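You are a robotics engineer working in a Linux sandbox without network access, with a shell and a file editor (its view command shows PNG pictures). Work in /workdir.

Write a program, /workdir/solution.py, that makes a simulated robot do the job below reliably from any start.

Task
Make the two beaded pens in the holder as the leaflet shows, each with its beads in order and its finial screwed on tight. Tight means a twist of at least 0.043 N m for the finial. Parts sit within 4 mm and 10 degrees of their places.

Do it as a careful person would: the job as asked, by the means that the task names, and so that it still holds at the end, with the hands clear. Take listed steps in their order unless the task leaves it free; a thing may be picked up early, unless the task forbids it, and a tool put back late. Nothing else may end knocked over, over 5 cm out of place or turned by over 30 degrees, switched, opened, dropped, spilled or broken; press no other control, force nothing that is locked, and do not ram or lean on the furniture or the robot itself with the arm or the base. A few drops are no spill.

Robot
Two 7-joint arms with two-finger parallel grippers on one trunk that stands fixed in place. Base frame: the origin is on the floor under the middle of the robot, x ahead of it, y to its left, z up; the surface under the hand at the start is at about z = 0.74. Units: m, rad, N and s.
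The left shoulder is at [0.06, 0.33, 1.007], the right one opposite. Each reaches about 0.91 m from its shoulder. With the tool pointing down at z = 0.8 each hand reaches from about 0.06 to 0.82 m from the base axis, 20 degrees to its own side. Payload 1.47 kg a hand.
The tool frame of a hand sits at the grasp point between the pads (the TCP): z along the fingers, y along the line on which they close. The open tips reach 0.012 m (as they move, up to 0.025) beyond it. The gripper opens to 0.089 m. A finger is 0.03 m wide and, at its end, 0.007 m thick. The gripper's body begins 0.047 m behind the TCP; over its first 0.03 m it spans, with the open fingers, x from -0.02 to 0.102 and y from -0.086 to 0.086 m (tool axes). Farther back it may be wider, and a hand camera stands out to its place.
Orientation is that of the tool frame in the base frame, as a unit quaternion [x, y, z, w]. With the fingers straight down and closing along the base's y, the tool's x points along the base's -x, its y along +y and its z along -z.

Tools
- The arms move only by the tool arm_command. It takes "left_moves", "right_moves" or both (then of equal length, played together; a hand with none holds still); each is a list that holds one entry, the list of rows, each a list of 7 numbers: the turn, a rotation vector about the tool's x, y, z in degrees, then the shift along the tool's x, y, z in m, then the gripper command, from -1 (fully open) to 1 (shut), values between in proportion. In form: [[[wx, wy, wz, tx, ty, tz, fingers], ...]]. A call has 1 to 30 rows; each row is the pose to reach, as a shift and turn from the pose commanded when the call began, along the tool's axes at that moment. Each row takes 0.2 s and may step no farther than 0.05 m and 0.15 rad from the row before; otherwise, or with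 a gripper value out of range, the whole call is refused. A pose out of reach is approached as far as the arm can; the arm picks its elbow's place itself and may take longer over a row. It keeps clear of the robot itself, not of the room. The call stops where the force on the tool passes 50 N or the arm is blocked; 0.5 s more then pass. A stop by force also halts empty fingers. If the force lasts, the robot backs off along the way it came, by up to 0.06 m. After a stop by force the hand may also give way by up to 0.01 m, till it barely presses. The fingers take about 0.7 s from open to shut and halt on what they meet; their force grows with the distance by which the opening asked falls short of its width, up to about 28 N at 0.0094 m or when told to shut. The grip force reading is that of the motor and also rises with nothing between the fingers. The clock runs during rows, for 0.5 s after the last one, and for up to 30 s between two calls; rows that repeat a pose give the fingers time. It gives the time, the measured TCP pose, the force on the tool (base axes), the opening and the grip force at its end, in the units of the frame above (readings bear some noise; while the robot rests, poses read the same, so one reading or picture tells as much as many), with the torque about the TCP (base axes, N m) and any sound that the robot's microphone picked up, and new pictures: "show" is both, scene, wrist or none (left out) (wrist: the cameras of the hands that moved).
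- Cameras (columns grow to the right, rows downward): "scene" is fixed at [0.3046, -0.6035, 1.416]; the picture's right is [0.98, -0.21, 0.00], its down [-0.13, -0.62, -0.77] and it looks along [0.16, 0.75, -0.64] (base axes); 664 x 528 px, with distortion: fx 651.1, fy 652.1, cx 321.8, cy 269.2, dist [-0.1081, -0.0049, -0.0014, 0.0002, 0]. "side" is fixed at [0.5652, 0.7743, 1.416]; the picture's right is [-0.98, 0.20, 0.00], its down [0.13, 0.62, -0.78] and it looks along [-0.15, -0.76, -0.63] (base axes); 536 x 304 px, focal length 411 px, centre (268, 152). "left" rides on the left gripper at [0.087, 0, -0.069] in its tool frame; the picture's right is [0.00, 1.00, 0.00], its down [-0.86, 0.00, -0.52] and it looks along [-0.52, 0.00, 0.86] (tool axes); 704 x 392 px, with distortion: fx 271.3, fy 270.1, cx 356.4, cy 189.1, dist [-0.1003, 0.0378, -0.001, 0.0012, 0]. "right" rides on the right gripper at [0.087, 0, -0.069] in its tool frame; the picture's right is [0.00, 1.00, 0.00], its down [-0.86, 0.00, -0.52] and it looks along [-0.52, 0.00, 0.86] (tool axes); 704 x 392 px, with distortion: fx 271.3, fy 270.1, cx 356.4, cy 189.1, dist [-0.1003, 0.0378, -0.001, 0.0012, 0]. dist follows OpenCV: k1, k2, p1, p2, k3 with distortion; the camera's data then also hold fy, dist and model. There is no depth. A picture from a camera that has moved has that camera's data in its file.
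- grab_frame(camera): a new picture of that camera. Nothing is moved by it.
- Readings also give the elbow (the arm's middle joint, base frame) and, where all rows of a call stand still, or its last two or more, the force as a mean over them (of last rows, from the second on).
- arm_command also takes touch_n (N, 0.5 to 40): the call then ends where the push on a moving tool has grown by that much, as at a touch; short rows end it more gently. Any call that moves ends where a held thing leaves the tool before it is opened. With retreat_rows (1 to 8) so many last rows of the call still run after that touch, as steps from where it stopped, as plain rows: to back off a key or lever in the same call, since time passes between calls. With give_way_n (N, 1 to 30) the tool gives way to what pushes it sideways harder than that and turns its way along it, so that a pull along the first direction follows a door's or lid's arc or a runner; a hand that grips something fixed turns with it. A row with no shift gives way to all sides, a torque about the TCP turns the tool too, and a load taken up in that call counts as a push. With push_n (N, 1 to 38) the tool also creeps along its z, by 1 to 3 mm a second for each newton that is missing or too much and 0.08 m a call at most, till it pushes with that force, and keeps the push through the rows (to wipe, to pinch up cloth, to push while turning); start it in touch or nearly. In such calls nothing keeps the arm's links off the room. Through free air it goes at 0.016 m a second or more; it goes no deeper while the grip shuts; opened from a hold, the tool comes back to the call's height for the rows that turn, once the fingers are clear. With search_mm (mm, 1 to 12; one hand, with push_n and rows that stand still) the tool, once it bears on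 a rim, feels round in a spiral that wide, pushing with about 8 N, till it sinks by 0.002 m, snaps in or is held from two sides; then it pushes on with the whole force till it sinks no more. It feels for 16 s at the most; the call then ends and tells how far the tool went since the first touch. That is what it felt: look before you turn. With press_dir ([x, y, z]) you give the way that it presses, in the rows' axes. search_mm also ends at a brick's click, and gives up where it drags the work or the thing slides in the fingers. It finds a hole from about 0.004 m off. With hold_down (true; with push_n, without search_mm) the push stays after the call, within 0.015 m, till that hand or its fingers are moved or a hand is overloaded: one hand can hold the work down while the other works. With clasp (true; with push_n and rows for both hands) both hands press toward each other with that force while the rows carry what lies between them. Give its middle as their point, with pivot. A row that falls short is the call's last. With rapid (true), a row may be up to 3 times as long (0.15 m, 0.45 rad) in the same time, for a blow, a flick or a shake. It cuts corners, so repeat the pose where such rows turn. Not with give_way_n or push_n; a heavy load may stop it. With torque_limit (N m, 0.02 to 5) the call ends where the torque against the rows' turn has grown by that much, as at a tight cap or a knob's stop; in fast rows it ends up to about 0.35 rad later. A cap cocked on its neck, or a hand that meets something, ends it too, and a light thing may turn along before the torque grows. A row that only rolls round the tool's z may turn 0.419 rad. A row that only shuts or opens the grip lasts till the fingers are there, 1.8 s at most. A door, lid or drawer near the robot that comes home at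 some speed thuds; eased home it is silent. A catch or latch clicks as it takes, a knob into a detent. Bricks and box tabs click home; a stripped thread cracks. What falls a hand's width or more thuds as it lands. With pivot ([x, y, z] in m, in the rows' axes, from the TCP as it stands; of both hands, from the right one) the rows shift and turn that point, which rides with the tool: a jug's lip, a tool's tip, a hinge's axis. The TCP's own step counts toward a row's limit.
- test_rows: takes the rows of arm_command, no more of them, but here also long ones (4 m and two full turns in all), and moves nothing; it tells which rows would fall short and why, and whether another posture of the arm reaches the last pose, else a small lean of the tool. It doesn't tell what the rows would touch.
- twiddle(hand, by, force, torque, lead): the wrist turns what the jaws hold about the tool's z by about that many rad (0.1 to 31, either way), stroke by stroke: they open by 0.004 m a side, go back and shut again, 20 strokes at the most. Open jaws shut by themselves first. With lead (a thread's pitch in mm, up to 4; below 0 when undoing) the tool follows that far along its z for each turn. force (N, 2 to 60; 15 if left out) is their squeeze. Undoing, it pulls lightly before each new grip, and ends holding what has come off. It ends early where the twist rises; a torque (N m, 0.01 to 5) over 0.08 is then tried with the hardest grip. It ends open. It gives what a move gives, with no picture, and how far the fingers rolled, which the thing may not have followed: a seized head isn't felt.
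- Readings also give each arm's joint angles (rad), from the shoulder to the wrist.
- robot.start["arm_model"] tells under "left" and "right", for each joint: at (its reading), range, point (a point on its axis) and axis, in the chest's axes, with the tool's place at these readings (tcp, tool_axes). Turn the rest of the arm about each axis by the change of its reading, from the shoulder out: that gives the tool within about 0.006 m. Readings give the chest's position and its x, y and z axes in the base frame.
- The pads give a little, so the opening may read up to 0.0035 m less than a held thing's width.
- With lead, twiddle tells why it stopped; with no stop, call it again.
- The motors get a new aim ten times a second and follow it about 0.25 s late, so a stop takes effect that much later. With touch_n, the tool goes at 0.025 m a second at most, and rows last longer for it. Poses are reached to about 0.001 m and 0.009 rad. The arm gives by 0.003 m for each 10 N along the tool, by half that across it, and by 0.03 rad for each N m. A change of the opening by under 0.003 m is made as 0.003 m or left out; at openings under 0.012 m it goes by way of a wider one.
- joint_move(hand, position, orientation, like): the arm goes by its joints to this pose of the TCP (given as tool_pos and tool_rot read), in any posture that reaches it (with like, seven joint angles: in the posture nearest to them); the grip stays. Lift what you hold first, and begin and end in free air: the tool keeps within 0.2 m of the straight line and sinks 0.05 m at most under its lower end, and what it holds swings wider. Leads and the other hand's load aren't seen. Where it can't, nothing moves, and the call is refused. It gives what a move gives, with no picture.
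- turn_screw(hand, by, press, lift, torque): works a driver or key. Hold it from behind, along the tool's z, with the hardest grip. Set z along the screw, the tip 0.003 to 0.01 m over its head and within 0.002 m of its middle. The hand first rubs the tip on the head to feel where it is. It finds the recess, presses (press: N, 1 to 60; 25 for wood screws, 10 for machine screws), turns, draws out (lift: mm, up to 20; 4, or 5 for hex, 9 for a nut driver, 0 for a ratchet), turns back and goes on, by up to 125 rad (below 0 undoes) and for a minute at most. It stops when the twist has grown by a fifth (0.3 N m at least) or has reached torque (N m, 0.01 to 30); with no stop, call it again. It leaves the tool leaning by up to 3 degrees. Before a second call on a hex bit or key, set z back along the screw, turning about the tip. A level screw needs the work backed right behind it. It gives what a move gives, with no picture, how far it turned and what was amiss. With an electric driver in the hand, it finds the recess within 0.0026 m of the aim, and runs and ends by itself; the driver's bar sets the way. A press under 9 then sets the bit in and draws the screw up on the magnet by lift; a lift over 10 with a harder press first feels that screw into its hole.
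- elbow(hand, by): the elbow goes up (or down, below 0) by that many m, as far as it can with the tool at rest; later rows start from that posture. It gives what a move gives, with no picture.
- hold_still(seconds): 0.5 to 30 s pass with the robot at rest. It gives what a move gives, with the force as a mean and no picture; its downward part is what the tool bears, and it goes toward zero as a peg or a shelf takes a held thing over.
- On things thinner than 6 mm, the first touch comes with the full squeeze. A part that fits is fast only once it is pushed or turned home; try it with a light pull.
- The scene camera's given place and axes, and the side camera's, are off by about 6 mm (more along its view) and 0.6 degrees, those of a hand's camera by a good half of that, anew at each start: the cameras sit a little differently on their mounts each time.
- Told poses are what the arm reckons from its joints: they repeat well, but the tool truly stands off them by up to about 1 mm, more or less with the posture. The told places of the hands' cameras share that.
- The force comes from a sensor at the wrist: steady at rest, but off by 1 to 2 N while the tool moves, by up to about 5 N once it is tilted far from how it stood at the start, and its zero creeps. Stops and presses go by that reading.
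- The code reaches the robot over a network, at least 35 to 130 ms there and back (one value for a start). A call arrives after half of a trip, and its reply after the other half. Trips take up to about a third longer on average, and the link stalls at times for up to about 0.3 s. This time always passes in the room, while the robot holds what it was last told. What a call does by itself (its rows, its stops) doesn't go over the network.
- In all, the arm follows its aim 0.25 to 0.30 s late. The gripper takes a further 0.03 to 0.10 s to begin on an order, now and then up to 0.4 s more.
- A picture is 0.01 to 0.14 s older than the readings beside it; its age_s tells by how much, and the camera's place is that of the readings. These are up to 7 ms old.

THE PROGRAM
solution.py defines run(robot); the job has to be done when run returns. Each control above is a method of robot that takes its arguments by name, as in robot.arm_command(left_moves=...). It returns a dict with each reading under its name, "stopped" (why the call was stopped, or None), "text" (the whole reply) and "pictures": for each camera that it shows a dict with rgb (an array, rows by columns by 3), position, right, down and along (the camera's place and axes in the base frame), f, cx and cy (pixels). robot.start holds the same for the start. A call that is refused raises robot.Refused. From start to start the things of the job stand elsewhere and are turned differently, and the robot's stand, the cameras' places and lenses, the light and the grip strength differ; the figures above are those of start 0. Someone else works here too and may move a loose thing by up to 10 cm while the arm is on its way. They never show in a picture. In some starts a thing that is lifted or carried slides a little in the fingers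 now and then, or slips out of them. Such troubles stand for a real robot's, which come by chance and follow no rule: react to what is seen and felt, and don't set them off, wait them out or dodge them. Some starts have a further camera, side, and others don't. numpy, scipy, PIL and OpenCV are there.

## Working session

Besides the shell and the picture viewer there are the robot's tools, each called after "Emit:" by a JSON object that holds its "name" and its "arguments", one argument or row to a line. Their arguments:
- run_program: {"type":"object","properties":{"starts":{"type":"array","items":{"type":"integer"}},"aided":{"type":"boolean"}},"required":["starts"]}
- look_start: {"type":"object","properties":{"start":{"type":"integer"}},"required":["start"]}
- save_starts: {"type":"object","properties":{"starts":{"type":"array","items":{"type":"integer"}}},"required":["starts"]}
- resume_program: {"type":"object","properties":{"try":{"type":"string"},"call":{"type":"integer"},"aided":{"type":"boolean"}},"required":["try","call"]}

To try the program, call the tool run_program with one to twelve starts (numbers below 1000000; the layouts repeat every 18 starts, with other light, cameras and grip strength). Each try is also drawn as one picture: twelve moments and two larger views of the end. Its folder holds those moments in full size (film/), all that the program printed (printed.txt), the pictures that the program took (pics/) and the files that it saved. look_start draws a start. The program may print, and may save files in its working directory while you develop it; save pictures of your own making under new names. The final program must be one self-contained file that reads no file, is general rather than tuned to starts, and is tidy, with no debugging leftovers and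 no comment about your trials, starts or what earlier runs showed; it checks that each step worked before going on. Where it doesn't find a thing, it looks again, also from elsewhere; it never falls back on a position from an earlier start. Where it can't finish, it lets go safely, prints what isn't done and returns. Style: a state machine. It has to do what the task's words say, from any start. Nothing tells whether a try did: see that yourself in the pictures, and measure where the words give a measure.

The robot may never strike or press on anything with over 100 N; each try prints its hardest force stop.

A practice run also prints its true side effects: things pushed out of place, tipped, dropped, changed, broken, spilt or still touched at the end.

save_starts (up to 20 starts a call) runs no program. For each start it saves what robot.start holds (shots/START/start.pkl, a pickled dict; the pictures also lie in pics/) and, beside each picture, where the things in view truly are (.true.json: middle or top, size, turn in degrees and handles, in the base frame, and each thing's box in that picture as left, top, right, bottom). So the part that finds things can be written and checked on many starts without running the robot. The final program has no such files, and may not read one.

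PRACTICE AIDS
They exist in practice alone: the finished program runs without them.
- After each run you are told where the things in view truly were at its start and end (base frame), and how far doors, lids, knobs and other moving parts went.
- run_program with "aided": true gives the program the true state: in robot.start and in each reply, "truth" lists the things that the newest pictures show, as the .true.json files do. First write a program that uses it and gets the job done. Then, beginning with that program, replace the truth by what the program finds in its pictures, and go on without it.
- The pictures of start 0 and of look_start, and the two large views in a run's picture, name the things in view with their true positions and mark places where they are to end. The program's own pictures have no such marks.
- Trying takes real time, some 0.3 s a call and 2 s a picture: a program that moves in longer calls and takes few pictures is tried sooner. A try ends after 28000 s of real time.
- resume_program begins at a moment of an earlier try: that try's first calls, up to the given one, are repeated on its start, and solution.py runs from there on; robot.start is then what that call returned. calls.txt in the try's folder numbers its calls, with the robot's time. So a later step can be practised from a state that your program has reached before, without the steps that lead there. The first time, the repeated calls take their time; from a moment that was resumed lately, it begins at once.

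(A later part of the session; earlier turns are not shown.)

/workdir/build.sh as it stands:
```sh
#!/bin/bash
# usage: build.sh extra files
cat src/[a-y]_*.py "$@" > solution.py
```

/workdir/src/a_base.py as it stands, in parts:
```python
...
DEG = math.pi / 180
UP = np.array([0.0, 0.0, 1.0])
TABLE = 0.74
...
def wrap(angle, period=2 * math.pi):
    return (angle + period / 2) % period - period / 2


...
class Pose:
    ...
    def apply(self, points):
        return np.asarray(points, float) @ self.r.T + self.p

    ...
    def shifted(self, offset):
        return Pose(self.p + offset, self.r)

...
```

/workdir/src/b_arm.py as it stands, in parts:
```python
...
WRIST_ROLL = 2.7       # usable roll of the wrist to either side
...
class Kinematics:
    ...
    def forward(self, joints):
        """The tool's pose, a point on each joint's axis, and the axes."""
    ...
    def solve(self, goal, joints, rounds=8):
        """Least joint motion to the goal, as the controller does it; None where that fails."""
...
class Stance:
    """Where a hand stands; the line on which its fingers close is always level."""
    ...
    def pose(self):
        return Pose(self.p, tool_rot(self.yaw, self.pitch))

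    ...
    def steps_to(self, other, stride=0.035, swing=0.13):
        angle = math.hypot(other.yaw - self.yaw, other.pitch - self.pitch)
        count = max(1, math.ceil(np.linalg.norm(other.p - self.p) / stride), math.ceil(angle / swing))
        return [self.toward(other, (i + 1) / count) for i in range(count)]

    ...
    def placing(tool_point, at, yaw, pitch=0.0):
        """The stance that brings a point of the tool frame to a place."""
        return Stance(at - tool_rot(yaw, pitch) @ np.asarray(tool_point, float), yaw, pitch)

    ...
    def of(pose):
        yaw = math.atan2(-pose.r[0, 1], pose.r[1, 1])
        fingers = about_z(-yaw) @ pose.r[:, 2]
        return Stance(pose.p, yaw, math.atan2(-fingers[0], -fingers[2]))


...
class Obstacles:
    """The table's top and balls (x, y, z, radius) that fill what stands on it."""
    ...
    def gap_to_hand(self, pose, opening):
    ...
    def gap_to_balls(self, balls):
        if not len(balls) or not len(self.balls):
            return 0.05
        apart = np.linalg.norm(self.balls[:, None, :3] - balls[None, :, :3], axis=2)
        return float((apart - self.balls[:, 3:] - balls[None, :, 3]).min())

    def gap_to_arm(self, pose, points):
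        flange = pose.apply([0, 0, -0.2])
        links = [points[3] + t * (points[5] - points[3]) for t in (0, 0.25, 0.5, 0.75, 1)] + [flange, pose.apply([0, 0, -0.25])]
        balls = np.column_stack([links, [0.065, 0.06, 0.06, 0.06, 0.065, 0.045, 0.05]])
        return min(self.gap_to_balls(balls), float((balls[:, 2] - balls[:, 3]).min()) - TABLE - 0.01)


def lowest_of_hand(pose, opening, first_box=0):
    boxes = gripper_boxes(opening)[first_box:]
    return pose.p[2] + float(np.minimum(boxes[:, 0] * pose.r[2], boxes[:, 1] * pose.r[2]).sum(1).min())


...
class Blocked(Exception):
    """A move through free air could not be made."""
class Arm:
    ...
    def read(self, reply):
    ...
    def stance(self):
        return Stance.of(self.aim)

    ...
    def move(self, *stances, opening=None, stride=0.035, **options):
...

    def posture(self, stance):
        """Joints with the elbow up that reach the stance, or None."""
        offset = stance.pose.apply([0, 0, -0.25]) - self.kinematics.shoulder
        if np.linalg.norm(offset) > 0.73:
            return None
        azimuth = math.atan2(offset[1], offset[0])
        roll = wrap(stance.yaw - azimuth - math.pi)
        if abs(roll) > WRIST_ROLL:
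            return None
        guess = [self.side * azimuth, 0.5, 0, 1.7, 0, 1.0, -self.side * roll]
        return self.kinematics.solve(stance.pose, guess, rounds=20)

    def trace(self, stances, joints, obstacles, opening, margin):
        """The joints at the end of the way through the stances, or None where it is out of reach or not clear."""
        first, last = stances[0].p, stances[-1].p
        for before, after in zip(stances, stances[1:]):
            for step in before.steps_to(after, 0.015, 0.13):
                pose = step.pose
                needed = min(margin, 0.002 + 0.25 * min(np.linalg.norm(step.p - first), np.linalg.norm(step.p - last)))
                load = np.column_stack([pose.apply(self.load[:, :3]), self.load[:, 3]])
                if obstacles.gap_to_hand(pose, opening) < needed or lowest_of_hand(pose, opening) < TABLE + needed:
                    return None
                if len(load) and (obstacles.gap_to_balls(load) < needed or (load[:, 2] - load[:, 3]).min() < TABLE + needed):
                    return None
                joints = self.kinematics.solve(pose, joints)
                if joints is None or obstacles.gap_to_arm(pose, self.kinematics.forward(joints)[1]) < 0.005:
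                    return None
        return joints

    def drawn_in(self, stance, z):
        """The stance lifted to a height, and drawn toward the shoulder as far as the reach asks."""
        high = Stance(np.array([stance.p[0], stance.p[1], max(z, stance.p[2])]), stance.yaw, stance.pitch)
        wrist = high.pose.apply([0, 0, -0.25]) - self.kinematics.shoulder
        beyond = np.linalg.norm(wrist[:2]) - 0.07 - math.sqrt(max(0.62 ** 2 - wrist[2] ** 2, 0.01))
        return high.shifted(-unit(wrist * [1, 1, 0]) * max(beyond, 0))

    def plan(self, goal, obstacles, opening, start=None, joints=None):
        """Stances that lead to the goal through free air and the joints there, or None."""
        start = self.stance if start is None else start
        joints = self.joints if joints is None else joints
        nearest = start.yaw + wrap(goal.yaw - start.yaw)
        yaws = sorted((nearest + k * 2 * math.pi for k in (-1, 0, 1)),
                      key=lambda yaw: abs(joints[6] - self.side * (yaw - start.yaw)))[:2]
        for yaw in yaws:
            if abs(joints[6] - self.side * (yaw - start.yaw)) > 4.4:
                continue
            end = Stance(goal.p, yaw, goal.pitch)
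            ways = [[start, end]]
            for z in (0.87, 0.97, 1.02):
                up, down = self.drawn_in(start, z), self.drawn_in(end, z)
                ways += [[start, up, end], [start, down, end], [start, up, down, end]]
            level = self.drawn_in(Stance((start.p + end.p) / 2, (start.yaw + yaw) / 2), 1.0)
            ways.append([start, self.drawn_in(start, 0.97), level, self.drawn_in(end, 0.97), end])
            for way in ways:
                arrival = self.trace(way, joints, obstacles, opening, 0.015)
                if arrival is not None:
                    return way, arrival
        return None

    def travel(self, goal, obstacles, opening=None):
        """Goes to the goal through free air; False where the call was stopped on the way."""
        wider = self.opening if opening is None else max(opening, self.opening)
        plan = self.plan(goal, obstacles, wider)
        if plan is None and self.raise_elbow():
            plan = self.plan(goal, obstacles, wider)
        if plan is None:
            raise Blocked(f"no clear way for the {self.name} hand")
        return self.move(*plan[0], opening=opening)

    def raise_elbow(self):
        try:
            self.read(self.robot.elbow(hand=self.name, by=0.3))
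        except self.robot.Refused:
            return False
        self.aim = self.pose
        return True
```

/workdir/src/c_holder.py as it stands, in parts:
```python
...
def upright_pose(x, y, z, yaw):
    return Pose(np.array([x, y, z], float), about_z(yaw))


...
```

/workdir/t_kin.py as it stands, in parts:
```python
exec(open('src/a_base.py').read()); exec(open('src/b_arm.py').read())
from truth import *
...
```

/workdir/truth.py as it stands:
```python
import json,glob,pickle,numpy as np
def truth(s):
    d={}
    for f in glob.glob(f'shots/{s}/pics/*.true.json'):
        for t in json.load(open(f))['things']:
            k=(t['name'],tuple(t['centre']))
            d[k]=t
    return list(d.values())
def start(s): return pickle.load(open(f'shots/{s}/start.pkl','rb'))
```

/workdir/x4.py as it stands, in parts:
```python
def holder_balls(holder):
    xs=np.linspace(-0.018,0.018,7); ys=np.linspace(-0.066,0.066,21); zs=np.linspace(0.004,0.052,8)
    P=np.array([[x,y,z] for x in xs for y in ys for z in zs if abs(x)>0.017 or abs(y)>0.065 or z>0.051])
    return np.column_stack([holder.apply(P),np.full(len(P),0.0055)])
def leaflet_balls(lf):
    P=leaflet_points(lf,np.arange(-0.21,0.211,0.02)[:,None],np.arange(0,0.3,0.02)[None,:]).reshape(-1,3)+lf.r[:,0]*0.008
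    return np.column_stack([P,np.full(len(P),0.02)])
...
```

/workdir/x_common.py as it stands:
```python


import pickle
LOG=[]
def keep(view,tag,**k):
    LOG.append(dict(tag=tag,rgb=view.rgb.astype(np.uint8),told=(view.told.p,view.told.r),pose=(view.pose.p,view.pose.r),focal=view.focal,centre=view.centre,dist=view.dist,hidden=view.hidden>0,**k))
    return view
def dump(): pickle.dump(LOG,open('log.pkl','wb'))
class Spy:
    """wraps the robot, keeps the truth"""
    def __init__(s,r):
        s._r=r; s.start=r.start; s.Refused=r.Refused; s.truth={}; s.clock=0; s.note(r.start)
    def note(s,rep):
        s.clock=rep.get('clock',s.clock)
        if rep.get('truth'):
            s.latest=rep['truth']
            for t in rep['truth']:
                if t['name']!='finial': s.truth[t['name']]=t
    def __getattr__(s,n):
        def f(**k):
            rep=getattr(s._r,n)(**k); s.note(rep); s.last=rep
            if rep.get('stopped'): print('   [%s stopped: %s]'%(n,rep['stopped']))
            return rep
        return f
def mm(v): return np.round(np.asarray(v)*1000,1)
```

```bash
cd /workdir; cat >> dev.py <<'E'
class Fake:
    class Refused(Exception): pass
    def __init__(s,n): s.start=start(n)
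E
cat > t3.py <<'E'
from dev import *
exec(open('x4.py').read())
a=Arm(Fake(0),'left')
holder=upright_pose(0.525,0.05,0.74,0); lf=upright_pose(0.71,0.15,0.74,0.07)
obs=Obstacles(np.vstack([holder_balls(holder),leaflet_balls(lf),[[0.525,0.09,z,0.011] for z in np.arange(0.796,0.9,0.007)]]))
q=np.array([1.887,0.653,-1.012,2.611,0.785,-0.532,0.328]); s=Stance.of(a.kinematics.forward(q)[0])
for t in (s.shifted(-UP*0.055),s.shifted(-UP*0.055-0.06*s.pose.r[:,2])):
    for st in s.steps_to(t,0.01): q=a.kinematics.solve(st.pose,q)
    s=t; print(np.round(q,2))
print(obs.gap_to_hand(s.pose,0.03),obs.gap_to_arm(s.pose,a.kinematics.forward(q)[1]))
g=Stance(np.array([0.32,0.48,1.03]),100*DEG)
print(s,a.plan(g,obs,0.03,s,q))
for st in s.steps_to(Stance(g.p,s.yaw+wrap(g.yaw-s.yaw)),0.015):
    q2=a.kinematics.solve(st.pose,q); 
    print(np.round(q2,2) if q2 is not None else None, round(obs.gap_to_hand(st.pose,0.03),3))
    if q2 is None: break
    q=q2
E
python3 t3.py
```

```text
[ 1.7   0.79 -0.81  2.58  0.7  -0.64  0.5 ]
[ 2.    0.68 -0.93  2.7   0.93 -0.58  0.37]
0.03870895556381676 0.10291097282476237
Stance(p=array([0.44824054, 0.09000428, 0.85572415]), yaw=-3.140283445888919, pitch=1.045345264711632) None
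[ 1.98  0.56 -0.96  2.78  0.81 -0.63  0.35] 0.042
[ 1.97  0.44 -1.02  2.85  0.71 -0.67  0.3 ] 0.047
[ 1.99  0.31 -1.1   2.9   0.64 -0.69  0.2 ] 0.054
[ 2.06  0.14 -1.22  2.94  0.65 -0.7   0.02] 0.062
[ 2.11 -0.16 -1.29  2.94  0.84 -0.78 -0.38] 0.072
[ 1.96 -0.38 -1.15  2.94  0.97 -0.81 -0.69] 0.083
[ 1.8  -0.51 -1.02  2.93  1.09 -0.77 -0.93] 0.094
[ 1.67 -0.61 -0.91  2.92  1.25 -0.7  -1.18] 0.106
[ 1.56 -0.68 -0.84  2.87  1.45 -0.64 -1.46] 0.119
[ 1.5  -0.75 -0.82  2.81  1.67 -0.63 -1.78] 0.132
[ 1.5  -0.83 -0.86  2.74  1.83 -0.68 -2.06] 0.145
[ 1.52 -0.92 -0.9   2.69  1.93 -0.76 -2.27] 0.159
[ 1.54 -1.   -0.93  2.64  2.   -0.85 -2.43] 0.173
[ 1.55 -1.06 -0.95  2.59  2.05 -0.93 -2.57] 0.188
[ 1.57 -1.11 -0.96  2.54  2.09 -1.02 -2.68] 0.202
[ 1.58 -1.15 -0.97  2.5   2.13 -1.09 -2.79] 0.217
[ 1.58 -1.18 -0.97  2.45  2.16 -1.17 -2.88] 0.05
[ 1.59 -1.2  -0.97  2.41  2.18 -1.24 -2.96] 0.05
None 0.05
```

```bash
cd /workdir; python3 - <<'E'
s=open('src/b_arm.py').read()
a=s.index('    def posture(self, stance):'); b=s.index('    def trace(')
s=s[:a]+'''    def posture(self, stance):
        """Joints with the elbow up that reach the stance, or None."""
        wrist = stance.pose.apply([0, 0, -0.25])
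        offset = wrist - self.kinematics.shoulder
        azimuth = math.atan2(offset[1], offset[0])
        roll = wrap(stance.yaw - azimuth - math.pi)
        if np.linalg.norm(offset) > 0.73 or abs(roll) > WRIST_ROLL:
            return None
        joints = [self.side * azimuth, 0.5, 0, 1.7, 0, 1.0, -self.side * roll]
        for pitch in np.linspace(0, stance.pitch, 1 + math.ceil(abs(stance.pitch) / 0.3)):
            joints = self.kinematics.solve(Stance.placing([0, 0, -0.25], wrist, stance.yaw, pitch).pose, joints, rounds=20)
            if joints is None:
                return None
        return joints

    def clear_at(self, pose, joints, obstacles, opening, margin):
        load = np.column_stack([pose.apply(self.load[:, :3]), self.load[:, 3]])
        return (obstacles.gap_to_hand(pose, opening) >= margin and lowest_of_hand(pose, opening) >= TABLE + margin
                and obstacles.gap_to_balls(load) >= margin and np.all(load[:, 2] - load[:, 3] >= TABLE + margin)
                and obstacles.gap_to_arm(pose, self.kinematics.forward(joints)[1]) >= 0.005)

'''+s[b:]
a=s.index('    def trace('); b=s.index('    def drawn_in')
s=s[:a]+'''    def trace(self, stances, joints, obstacles, opening):
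        """The joints at the end of the way through the stances, or None where it is out of reach or not clear."""
        first, last = stances[0].p, stances[-1].p
        for before, after in zip(stances, stances[1:]):
            for step in before.steps_to(after, 0.015, 0.13):
                from_end = min(np.linalg.norm(step.p - first), np.linalg.norm(step.p - last))
                previous, joints = joints, self.kinematics.solve(step.pose, joints)
                if joints is None or np.abs(joints - previous).max() > 0.3:
                    return None
                if not self.clear_at(step.pose, joints, obstacles, opening, min(0.015, 0.001 + 0.25 * from_end)):
                    return None
        return joints

'''+s[b:]
a=s.index('            ways = [[start, end]]')
s=s[:a]+'''            ways = [[start, end]]
            for z in (0.87, 0.97, 1.03):
                up, down = self.drawn_in(start, z), self.drawn_in(end, z)
                ways += [[start, up, end], [start, down, end], [start, up, down, end]]
            level_up, level_down = (self.drawn_in(Stance(stance.p, stance.yaw), 1.0) for stance in (start, end))
            ways.append([start, self.drawn_in(start, 0.95), level_up, level_down, self.drawn_in(end, 0.95), end])
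            for way in ways:
                arrival = self.trace(way, joints, obstacles, opening)
                if arrival is not None:
                    return way, arrival
        return None

    def travel(self, goal, obstacles, opening=None):
        """Goes to the goal through free air; False where a call was stopped on the way."""
        wider = self.opening if opening is None else max(opening, self.opening)
        plan = self.plan(goal, obstacles, wider)
        wanted = self.posture(goal)
        if plan is None or (wanted is not None and np.abs(plan[1] - wanted).max() > 1.0):
            if not self.change_posture(goal, obstacles, wider):
                return False
            plan = self.plan(goal, obstacles, wider)
        if plan is None:
            raise Blocked(f"no clear way for the {self.name} hand")
        return self.move(*plan[0], opening=opening)

    def change_posture(self, goal, obstacles, opening):
        """Rises, then swings by the joints to stand high over the goal with the elbow up; False if stopped."""
        height = 1.06 if len(self.load) > 3 else 1.01
        here = self.stance
        for high in (self.drawn_in(goal, height), self.drawn_in(Stance(goal.p, goal.yaw), height)):
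            wanted = self.posture(high)
            if wanted is None or self.plan(goal, obstacles, opening, high, wanted) is None:
                continue
            for above in (self.drawn_in(here, height), self.drawn_in(Stance(here.p, here.yaw), height)):
                rise = self.plan(above, obstacles, opening)
                if rise is None:
                    continue
                sweep = np.linspace(rise[1], wanted, 30)
                if not all(self.clear_at(self.kinematics.forward(q)[0], q, obstacles, opening, 0.03) for q in sweep):
                    continue
                if not self.move(*rise[0]):
                    return False
                try:
                    self.read(self.robot.joint_move(hand=self.name, position=high.p.tolist(), like=wanted.tolist(),
                                                    orientation=Rotation.from_matrix(high.pose.r).as_quat().tolist()))
                except self.robot.Refused:
                    continue
                self.aim = high.pose if np.linalg.norm(self.pose.p - high.p) < 0.003 else self.pose
                return not self.stopped
        return True
'''
open('src/b_arm.py','w').write(s)
s=open('x_common.py').read()
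s=s.replace("rep=getattr(s._r,n)(**k); s.note(rep)","if n=='joint_move': print('   [joint_move]',np.round(k['like'],2))\n            rep=getattr(s._r,n)(**k); s.note(rep)")
open('x_common.py','w').write(s)
E
./build.sh x_common.py x4.py
```

```text
(no output)
```

Emit:
{"name": "run_program", "arguments": {
  "starts": [0],
  "aided": true
}}

```text
start 0: the program crashed; ended at 132 s after 88 calls; force stops 0; side effects: none; picture: runs/008_start0/film.png
truly, at the start (base frame, m): pink pen barrel middle [0.42, 0.194, 0.745], turned -129.0 degrees; red round bead middle [0.463, 0.089, 0.747], turned 17.0 degrees; white disc bead middle [0.617, -0.054, 0.744], turned 9.0 degrees; orange hexagon bead middle [0.476, 0.327, 0.747], turned -93.0 degrees; pink disc bead middle [0.424, -0.124, 0.744], turned 143.0 degrees; yellow cube bead middle [0.696, -0.148, 0.747], turned 20.0 degrees; teal pen barrel middle [0.533, -0.096, 0.745], turned 65.0 degrees; green cube bead middle [0.427, 0.01, 0.747], turned 23.0 degrees; black disc bead middle [0.62, -0.012, 0.744], turned 34.0 degrees; blue round bead middle [0.546, 0.196, 0.747], turned 90.0 degrees; teal disc bead middle [0.361, 0.082, 0.744], turned -134.0 degrees; purple hexagon bead middle [0.377, 0.036, 0.747], turned -165.0 degrees; finial middle [0.5, 0.188, 0.748], turned 13.0 degrees; finial middle [0.658, -0.033, 0.748], turned -125.0 degrees; leaflet middle [0.802, 0.167, 0.873], turned -85.0 degrees
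truly, at the end (base frame, m): pink pen barrel middle [0.525, 0.09, 0.82], turned 0.0 degrees; red round bead middle [0.463, 0.089, 0.747], turned 17.0 degrees; white disc bead middle [0.617, -0.054, 0.744], turned 9.0 degrees; orange hexagon bead middle [0.476, 0.327, 0.747], turned -93.0 degrees; pink disc bead middle [0.424, -0.124, 0.744], turned 143.0 degrees; yellow cube bead middle [0.696, -0.148, 0.747], turned 20.0 degrees; teal pen barrel middle [0.525, 0.01, 0.82], turned 1.0 degrees; green cube bead middle [0.525, 0.009, 0.835], turned -135.0 degrees; black disc bead middle [0.62, -0.012, 0.744], turned 34.0 degrees; blue round bead middle [0.546, 0.196, 0.747], turned 90.0 degrees; teal disc bead middle [0.361, 0.082, 0.744], turned -134.0 degrees; purple hexagon bead middle [0.377, 0.036, 0.747], turned -165.0 degrees; finial middle [0.5, 0.188, 0.748], turned 13.0 degrees; finial middle [0.658, -0.033, 0.748], turned -125.0 degrees; leaflet middle [0.802, 0.167, 0.873], turned -85.0 degrees
065  2.491 -2.059  0.639  2.52 ] [-0.1  0.   0.1] [ 0.5 -0.4  0.3]
-0.002 True [  0.4  -0.  -13.2] [-0.3 -0.2  0.2] [-0.03  0.01  0.03]
0.008 True [  0.6   0.5 -22.9] [-0.1  0.   0.2] [-0.03  0.03  0.01]
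0.014 True [  0.8   0.4 -28.6] [1.  0.5 1.2] [ 0.   -0.04  0.04]
0.02 True [  0.9   0.7 -34.6] [2.5 0.8 1.3] [ 0.01 -0.1   0.02]
0.03 True [  0.8   0.4 -44.7] [2.9 1.  1. ] [ 0.   -0.13  0.02]
0.04 True [  0.9   0.1 -54.9] [2.8 0.8 1.3] [ 0.01 -0.12  0.05]
{'name': 'pink pen barrel', 'centre': [0.525, 0.09, 0.82], 'size': [0.011, 0.011, 0.147], 'yaw': 0.0, 'tilt': 0, 'foot_top_z': [0.746, 0.893]}
   [joint_move] [-0.52 -0.62 -0.    2.41  0.    1.35 -1.92]
no clear way for the right hand -140
right holder [523.6  50.  739.6] 0.03 mount [-4.3  0.3  2.7 -3.4 -2.6  0.6] 0.87 4
down [ 0.  -0.1  0.2] [-0.3 -1.3  0. ]
grip 0.0112 28.3 [ 0.  -1.3  0.2]
lift 0.0112
180 (3, array([ 0.7 ,  0.23,  0.16,  2.28, -1.82,  0.76,  2.4 ]))
hover [ 0.705  0.229  0.155  2.276 -1.82   0.768  2.395] [ 0.2 -0.6  0.8] [ 0.3 -0.  -0.3]
-0.002 True [  0.7   0.2 -12.6] [ 0.1 -0.7  0.8] [0.06 0.13 0.1 ]
0.008 True [  0.1  -0.  -23.6] [ 0.1 -0.6  0.7] [0.06 0.13 0.08]
0.014 True [  0.3   0.1 -28.4] [ 0.2 -0.5  0.8] [0.05 0.14 0.08]
0.02 True [ -0.5   0.5 -34.9] [-1.9 -0.6  1.4] [0.07 0.25 0.1 ]
0.03 True [ -0.5   0.4 -44.6] [-2.5 -0.3  1.6] [0.06 0.25 0.09]
0.04 True [ -0.3   0.5 -55.1] [-2.1 -0.4  1.6] [0.09 0.24 0.14]
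{'name': 'teal pen barrel', 'centre': [0.525, 0.01, 0.82], 'size': [0.011, 0.011, 0.147], 'yaw': 1.0, 'tilt': 0, 'foot_top_z': [0.746, 0.893]}
green cube bead right 0.016 grip 0.014 28.1 [-0.1  0.   0.1]
   0.002 True [ 0.5 -0.3 -1.9] [ 0.1 -0.1  0. ] 0.014
   0.005 True [ 0.2 -0.2 -4.7] [-0.1 -0.2  0. ] 0.014
   0.009 True [ 0.6 -0.2 -9.4] [ 0.  -0.2  0.1] 0.014
   0.0635 True [ -0.1  -0.2 -64.2] [ 0.  -0.1 -0.1] 0.014
   [0.525, 0.009, 0.835] -135.0 0
Traceback (most recent call last):
  File "solution.py", line 732, in run
    try: job(robot)
         ~~~^^^^^^^
  File "solution.py", line 804, in job
    a.travel(g.shifted(UP*0.045),obs,opening=0.032)
    ~~~~~~~~^^^^^^^^^^^^^^^^^^^^^^^^^^^^^^^^^^^^^^^
  File "solution.py", line 446, in travel
    raise Blocked(f"no clear way for the {self.name} hand")
<run_path>.Blocked: no clear way for the right hand
```

```bash
cd /workdir; tail -n +14 runs/008*/printed.txt | grep -v "^chest" | cut -c1-330 | head -120
```

```text
{'name': 'pink pen barrel', 'centre': [0.525, 0.09, 0.82], 'size': [0.011, 0.011, 0.147], 'yaw': 0.0, 'tilt': 0, 'foot_top_z': [0.746, 0.893]}
   [joint_move] [-0.52 -0.62 -0.    2.41  0.    1.35 -1.92]
no clear way for the right hand -140
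right holder [523.6  50.  739.6] 0.03 mount [-4.3  0.3  2.7 -3.4 -2.6  0.6] 0.87 4
down [ 0.  -0.1  0.2] [-0.3 -1.3  0. ]
grip 0.0112 28.3 [ 0.  -1.3  0.2]
lift 0.0112
180 (3, array([ 0.7 ,  0.23,  0.16,  2.28, -1.82,  0.76,  2.4 ]))
hover [ 0.705  0.229  0.155  2.276 -1.82   0.768  2.395] [ 0.2 -0.6  0.8] [ 0.3 -0.  -0.3]
-0.002 True [  0.7   0.2 -12.6] [ 0.1 -0.7  0.8] [0.06 0.13 0.1 ]
0.008 True [  0.1  -0.  -23.6] [ 0.1 -0.6  0.7] [0.06 0.13 0.08]
0.014 True [  0.3   0.1 -28.4] [ 0.2 -0.5  0.8] [0.05 0.14 0.08]
0.02 True [ -0.5   0.5 -34.9] [-1.9 -0.6  1.4] [0.07 0.25 0.1 ]
0.03 True [ -0.5   0.4 -44.6] [-2.5 -0.3  1.6] [0.06 0.25 0.09]
0.04 True [ -0.3   0.5 -55.1] [-2.1 -0.4  1.6] [0.09 0.24 0.14]
{'name': 'teal pen barrel', 'centre': [0.525, 0.01, 0.82], 'size': [0.011, 0.011, 0.147], 'yaw': 1.0, 'tilt': 0, 'foot_top_z': [0.746, 0.893]}
green cube bead right 0.016 grip 0.014 28.1 [-0.1  0.   0.1]
   0.002 True [ 0.5 -0.3 -1.9] [ 0.1 -0.1  0. ] 0.014
   0.005 True [ 0.2 -0.2 -4.7] [-0.1 -0.2  0. ] 0.014
   0.009 True [ 0.6 -0.2 -9.4] [ 0.  -0.2  0.1] 0.014
   0.0635 True [ -0.1  -0.2 -64.2] [ 0.  -0.1 -0.1] 0.014
   [0.525, 0.009, 0.835] -135.0 0
Traceback (most recent call last):
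  File "solution.py", line 732, in run
    try: job(robot)
         ~~~^^^^^^^
  File "solution.py", line 804, in job
    a.travel(g.shifted(UP*0.045),obs,opening=0.032)
    ~~~~~~~~^^^^^^^^^^^^^^^^^^^^^^^^^^^^^^^^^^^^^^^
  File "solution.py", line 446, in travel
    raise Blocked(f"no clear way for the {self.name} hand")
<run_path>.Blocked: no clear way for the right hand
```

```bash
cd /workdir && ls -la . src runs && cat src/a_base.py
```

```text
.:
total 148
drwxr-xr-x  9 agent agent  4096 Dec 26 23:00 .
drwxr-xr-x 22 root  root   4096 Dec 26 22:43 ..
drwxr-xr-x  2 agent agent  4096 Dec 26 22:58 __pycache__
-rwxr-xr-x  1 agent agent    80 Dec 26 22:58 build.sh
-rw-r--r--  1 agent agent  1463 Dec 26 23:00 dev.py
-rw-r--r--  1 agent agent  1217 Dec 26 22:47 e1.py
-rw-r--r--  1 agent agent  1639 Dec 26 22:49 e2.py
-rw-r--r--  1 agent agent   560 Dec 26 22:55 e3.py
-rw-r--r--  1 agent agent  2064 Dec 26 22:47 lib0.py
drwxr-xr-x  2 agent agent  4096 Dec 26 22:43 pics
drwxr-xr-x  9 agent agent  4096 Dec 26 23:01 runs
drwxr-xr-x 20 agent agent  4096 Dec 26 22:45 shots
-rw-r--r--  1 agent agent 40277 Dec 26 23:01 solution.py
drwxr-xr-x  2 agent agent  4096 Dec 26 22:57 src
drwxr-xr-x  3 agent agent  4096 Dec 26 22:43 start0
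-rw-r--r--  1 agent agent   492 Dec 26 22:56 t1.py
-rw-r--r--  1 agent agent  1263 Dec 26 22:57 t2.py
-rw-r--r--  1 agent agent   933 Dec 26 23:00 t3.py
-rw-r--r--  1 agent agent   865 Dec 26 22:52 t_grip.py
-rw-r--r--  1 agent agent  2771 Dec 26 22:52 t_hold.py
-rw-r--r--  1 agent agent   938 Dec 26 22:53 t_kin.py
-rw-r--r--  1 agent agent   735 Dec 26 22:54 t_pen.py
-rw-r--r--  1 agent agent   791 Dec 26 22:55 t_q.py
drwxr-xr-x  2 agent agent  4096 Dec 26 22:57 tmp
-rw-r--r--  1 agent agent   321 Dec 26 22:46 truth.py
-rw-r--r--  1 agent agent  7666 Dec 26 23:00 x4.py
-rw-r--r--  1 agent agent  1061 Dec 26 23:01 x_common.py

runs:
total 36
drwxr-xr-x 9 agent agent 4096 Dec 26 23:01 .
drwxr-xr-x 9 agent agent 4096 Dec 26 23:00 ..
drwxr-xr-x 4 agent agent 4096 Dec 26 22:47 002_start0
drwxr-xr-x 4 agent agent 4096 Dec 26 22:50 003_start0
drwxr-xr-x 4 agent agent 4096 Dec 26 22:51 004_start0
drwxr-xr-x 4 agent agent 4096 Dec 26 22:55 005_start0
drwxr-xr-x 4 agent agent 4096 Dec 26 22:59 006_start0
drwxr-xr-x 4 agent agent 4096 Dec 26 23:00 007_start0
drwxr-xr-x 4 agent agent 4096 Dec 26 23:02 008_start0

src:
total 44
drwxr-xr-x 2 agent agent  4096 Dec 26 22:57 .
drwxr-xr-x 9 agent agent  4096 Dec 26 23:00 ..
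-rw-r--r-- 1 agent agent  5300 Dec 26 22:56 a_base.py
-rw-r--r-- 1 agent agent 15978 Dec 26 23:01 b_arm.py
-rw-r--r-- 1 agent agent  7342 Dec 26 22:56 c_holder.py
-rw-r--r-- 1 agent agent  2930 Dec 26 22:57 d_leaflet.py
import math
from dataclasses import dataclass, field

import cv2
import numpy as np
from scipy import ndimage
from scipy.optimize import least_squares, minimize
from scipy.spatial.transform import Rotation

MM = 0.001
DEG = math.pi / 180
UP = np.array([0.0, 0.0, 1.0])
TABLE = 0.74


# ---------------------------------------------------------------- geometry

def unit(v):
    v = np.asarray(v, float)
    return v / np.maximum(np.linalg.norm(v, axis=-1, keepdims=True), 1e-12)


def turn(rotvec):
    return cv2.Rodrigues(np.asarray(rotvec, float))[0]


def rotvec(rot):
    return Rotation.from_matrix(rot).as_rotvec()


def about_z(angle):
    c, s = math.cos(angle), math.sin(angle)
    return np.array([[c, -s, 0], [s, c, 0], [0, 0, 1.0]])


def about_y(angle):
    c, s = math.cos(angle), math.sin(angle)
    return np.array([[c, 0, s], [0, 1.0, 0], [-s, 0, c]])


def heading(angle):
    return np.array([math.cos(angle), math.sin(angle), 0.0])


def wrap(angle, period=2 * math.pi):
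    return (angle + period / 2) % period - period / 2


def tool_rot(yaw, pitch=0.0):
    """Fingers down; yaw 0 has the camera on the robot's side, pitch swings the fingers toward the camera's side."""
    return about_z(yaw) @ np.diag([-1.0, 1.0, -1.0]) @ about_y(pitch)


def ring(radius, z, count=24, phase=0.0):
    a = phase + 2 * math.pi * np.arange(count) / count
    return np.stack([radius * np.cos(a), radius * np.sin(a), np.full(count, z)], 1)


def box_corners(low, high):
    return np.array([[x, y, z] for x in (low[0], high[0]) for y in (low[1], high[1]) for z in (low[2], high[2])], float)


@dataclass
class Pose:
    p: np.ndarray
    r: np.ndarray = field(default_factory=lambda: np.eye(3))

    def __matmul__(self, other):
        return Pose(self.p + self.r @ other.p, self.r @ other.r)

    def apply(self, points):
        return np.asarray(points, float) @ self.r.T + self.p

    def inverse(self):
        return Pose(-self.r.T @ self.p, self.r.T)

    def shifted(self, offset):
        return Pose(self.p + offset, self.r)

    def toward(self, other, share):
        return Pose(self.p + share * (other.p - self.p), self.r @ turn(share * rotvec(self.r.T @ other.r)))


# ---------------------------------------------------------------- cameras

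class View:
    """A picture with its camera; mount is the camera's true pose in its told frame (shift, rotation vector)."""

    def __init__(self, picture, mount=None):
        self.rgb = np.asarray(picture["rgb"])[:, :, :3].astype(np.float32)
        axes = np.stack([picture["right"], picture["down"], picture["along"]], 1).astype(float)
        left, _, right = np.linalg.svd(axes)
        self.told = Pose(np.array(picture["position"], float), left @ right)
        self.focal = np.array([picture["f"], picture.get("fy", picture["f"])], float)
        self.centre = np.array([picture["cx"], picture["cy"]], float)
        self.dist = np.array(picture.get("dist", [0.0] * 5), float)
        self.hidden = np.zeros(self.rgb.shape[:2], np.float32)
        self.set_mount(np.zeros(6) if mount is None else mount)

    def set_mount(self, mount):
        self.pose = self.told @ Pose(np.asarray(mount[:3]), turn(mount[3:]))

    def project(self, points):
        local = (np.asarray(points, float) - self.pose.p) @ self.pose.r
        depth = np.maximum(local[..., 2], 0.005)
        x, y = local[..., 0] / depth, local[..., 1] / depth
        k1, k2, p1, p2, k3 = self.dist
        rr = np.minimum(x * x + y * y, 3.0)
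        gain = 1 + rr * (k1 + rr * (k2 + rr * k3))
        u = x * gain + 2 * p1 * x * y + p2 * (rr + 2 * x * x)
        v = y * gain + p1 * (rr + 2 * y * y) + 2 * p2 * x * y
        return np.stack([u, v], -1) * self.focal + self.centre

    def rays(self, pixels):
        pixels = np.asarray(pixels, float)
        normal = ((pixels - self.centre) / self.focal).reshape(-1, 1, 2)
        flat = cv2.undistortPointsIter(normal, np.eye(3), self.dist, None, None, (cv2.TERM_CRITERIA_COUNT, 20, 0))
        local = np.concatenate([flat.reshape(pixels.shape), np.ones(pixels.shape[:-1] + (1,))], -1)
        return unit(local @ self.pose.r.T)

    def on_level(self, pixels, z):
        rays = self.rays(pixels)
        return self.pose.p + rays * ((z - self.pose.p[2]) / np.minimum(rays[..., 2:], -0.01))

    def scale(self, point):
        """Pixels per metre at a point."""
        return self.focal[0] / max((point - self.pose.p) @ self.pose.r[:, 2], 0.005)

    def sample(self, pixels, image=None, border=0.0):
        image = self.rgb if image is None else image
        at = np.asarray(pixels, np.float32)
        grid = at.reshape(-1, at.shape[-2], 2) if at.ndim > 1 else at.reshape(1, 1, 2)
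        out = cv2.remap(image, grid, None, cv2.INTER_LINEAR, borderMode=cv2.BORDER_CONSTANT, borderValue=[border] * 3)
        return out.reshape(at.shape[:-1] + image.shape[2:])

    def sees(self, pixels):
        return self.sample(pixels, self.hidden, border=1.0) < 0.05

    def hide(self, points, grow=2):
        """Marks the convex body through these points as an obstruction."""
        outline = cv2.convexHull(np.round(self.project(points)).astype(np.int32))
        cv2.fillConvexPoly(self.hidden, outline, 1.0)
        if grow:
            cv2.polylines(self.hidden, [outline], True, 1.0, 2 * grow)
```

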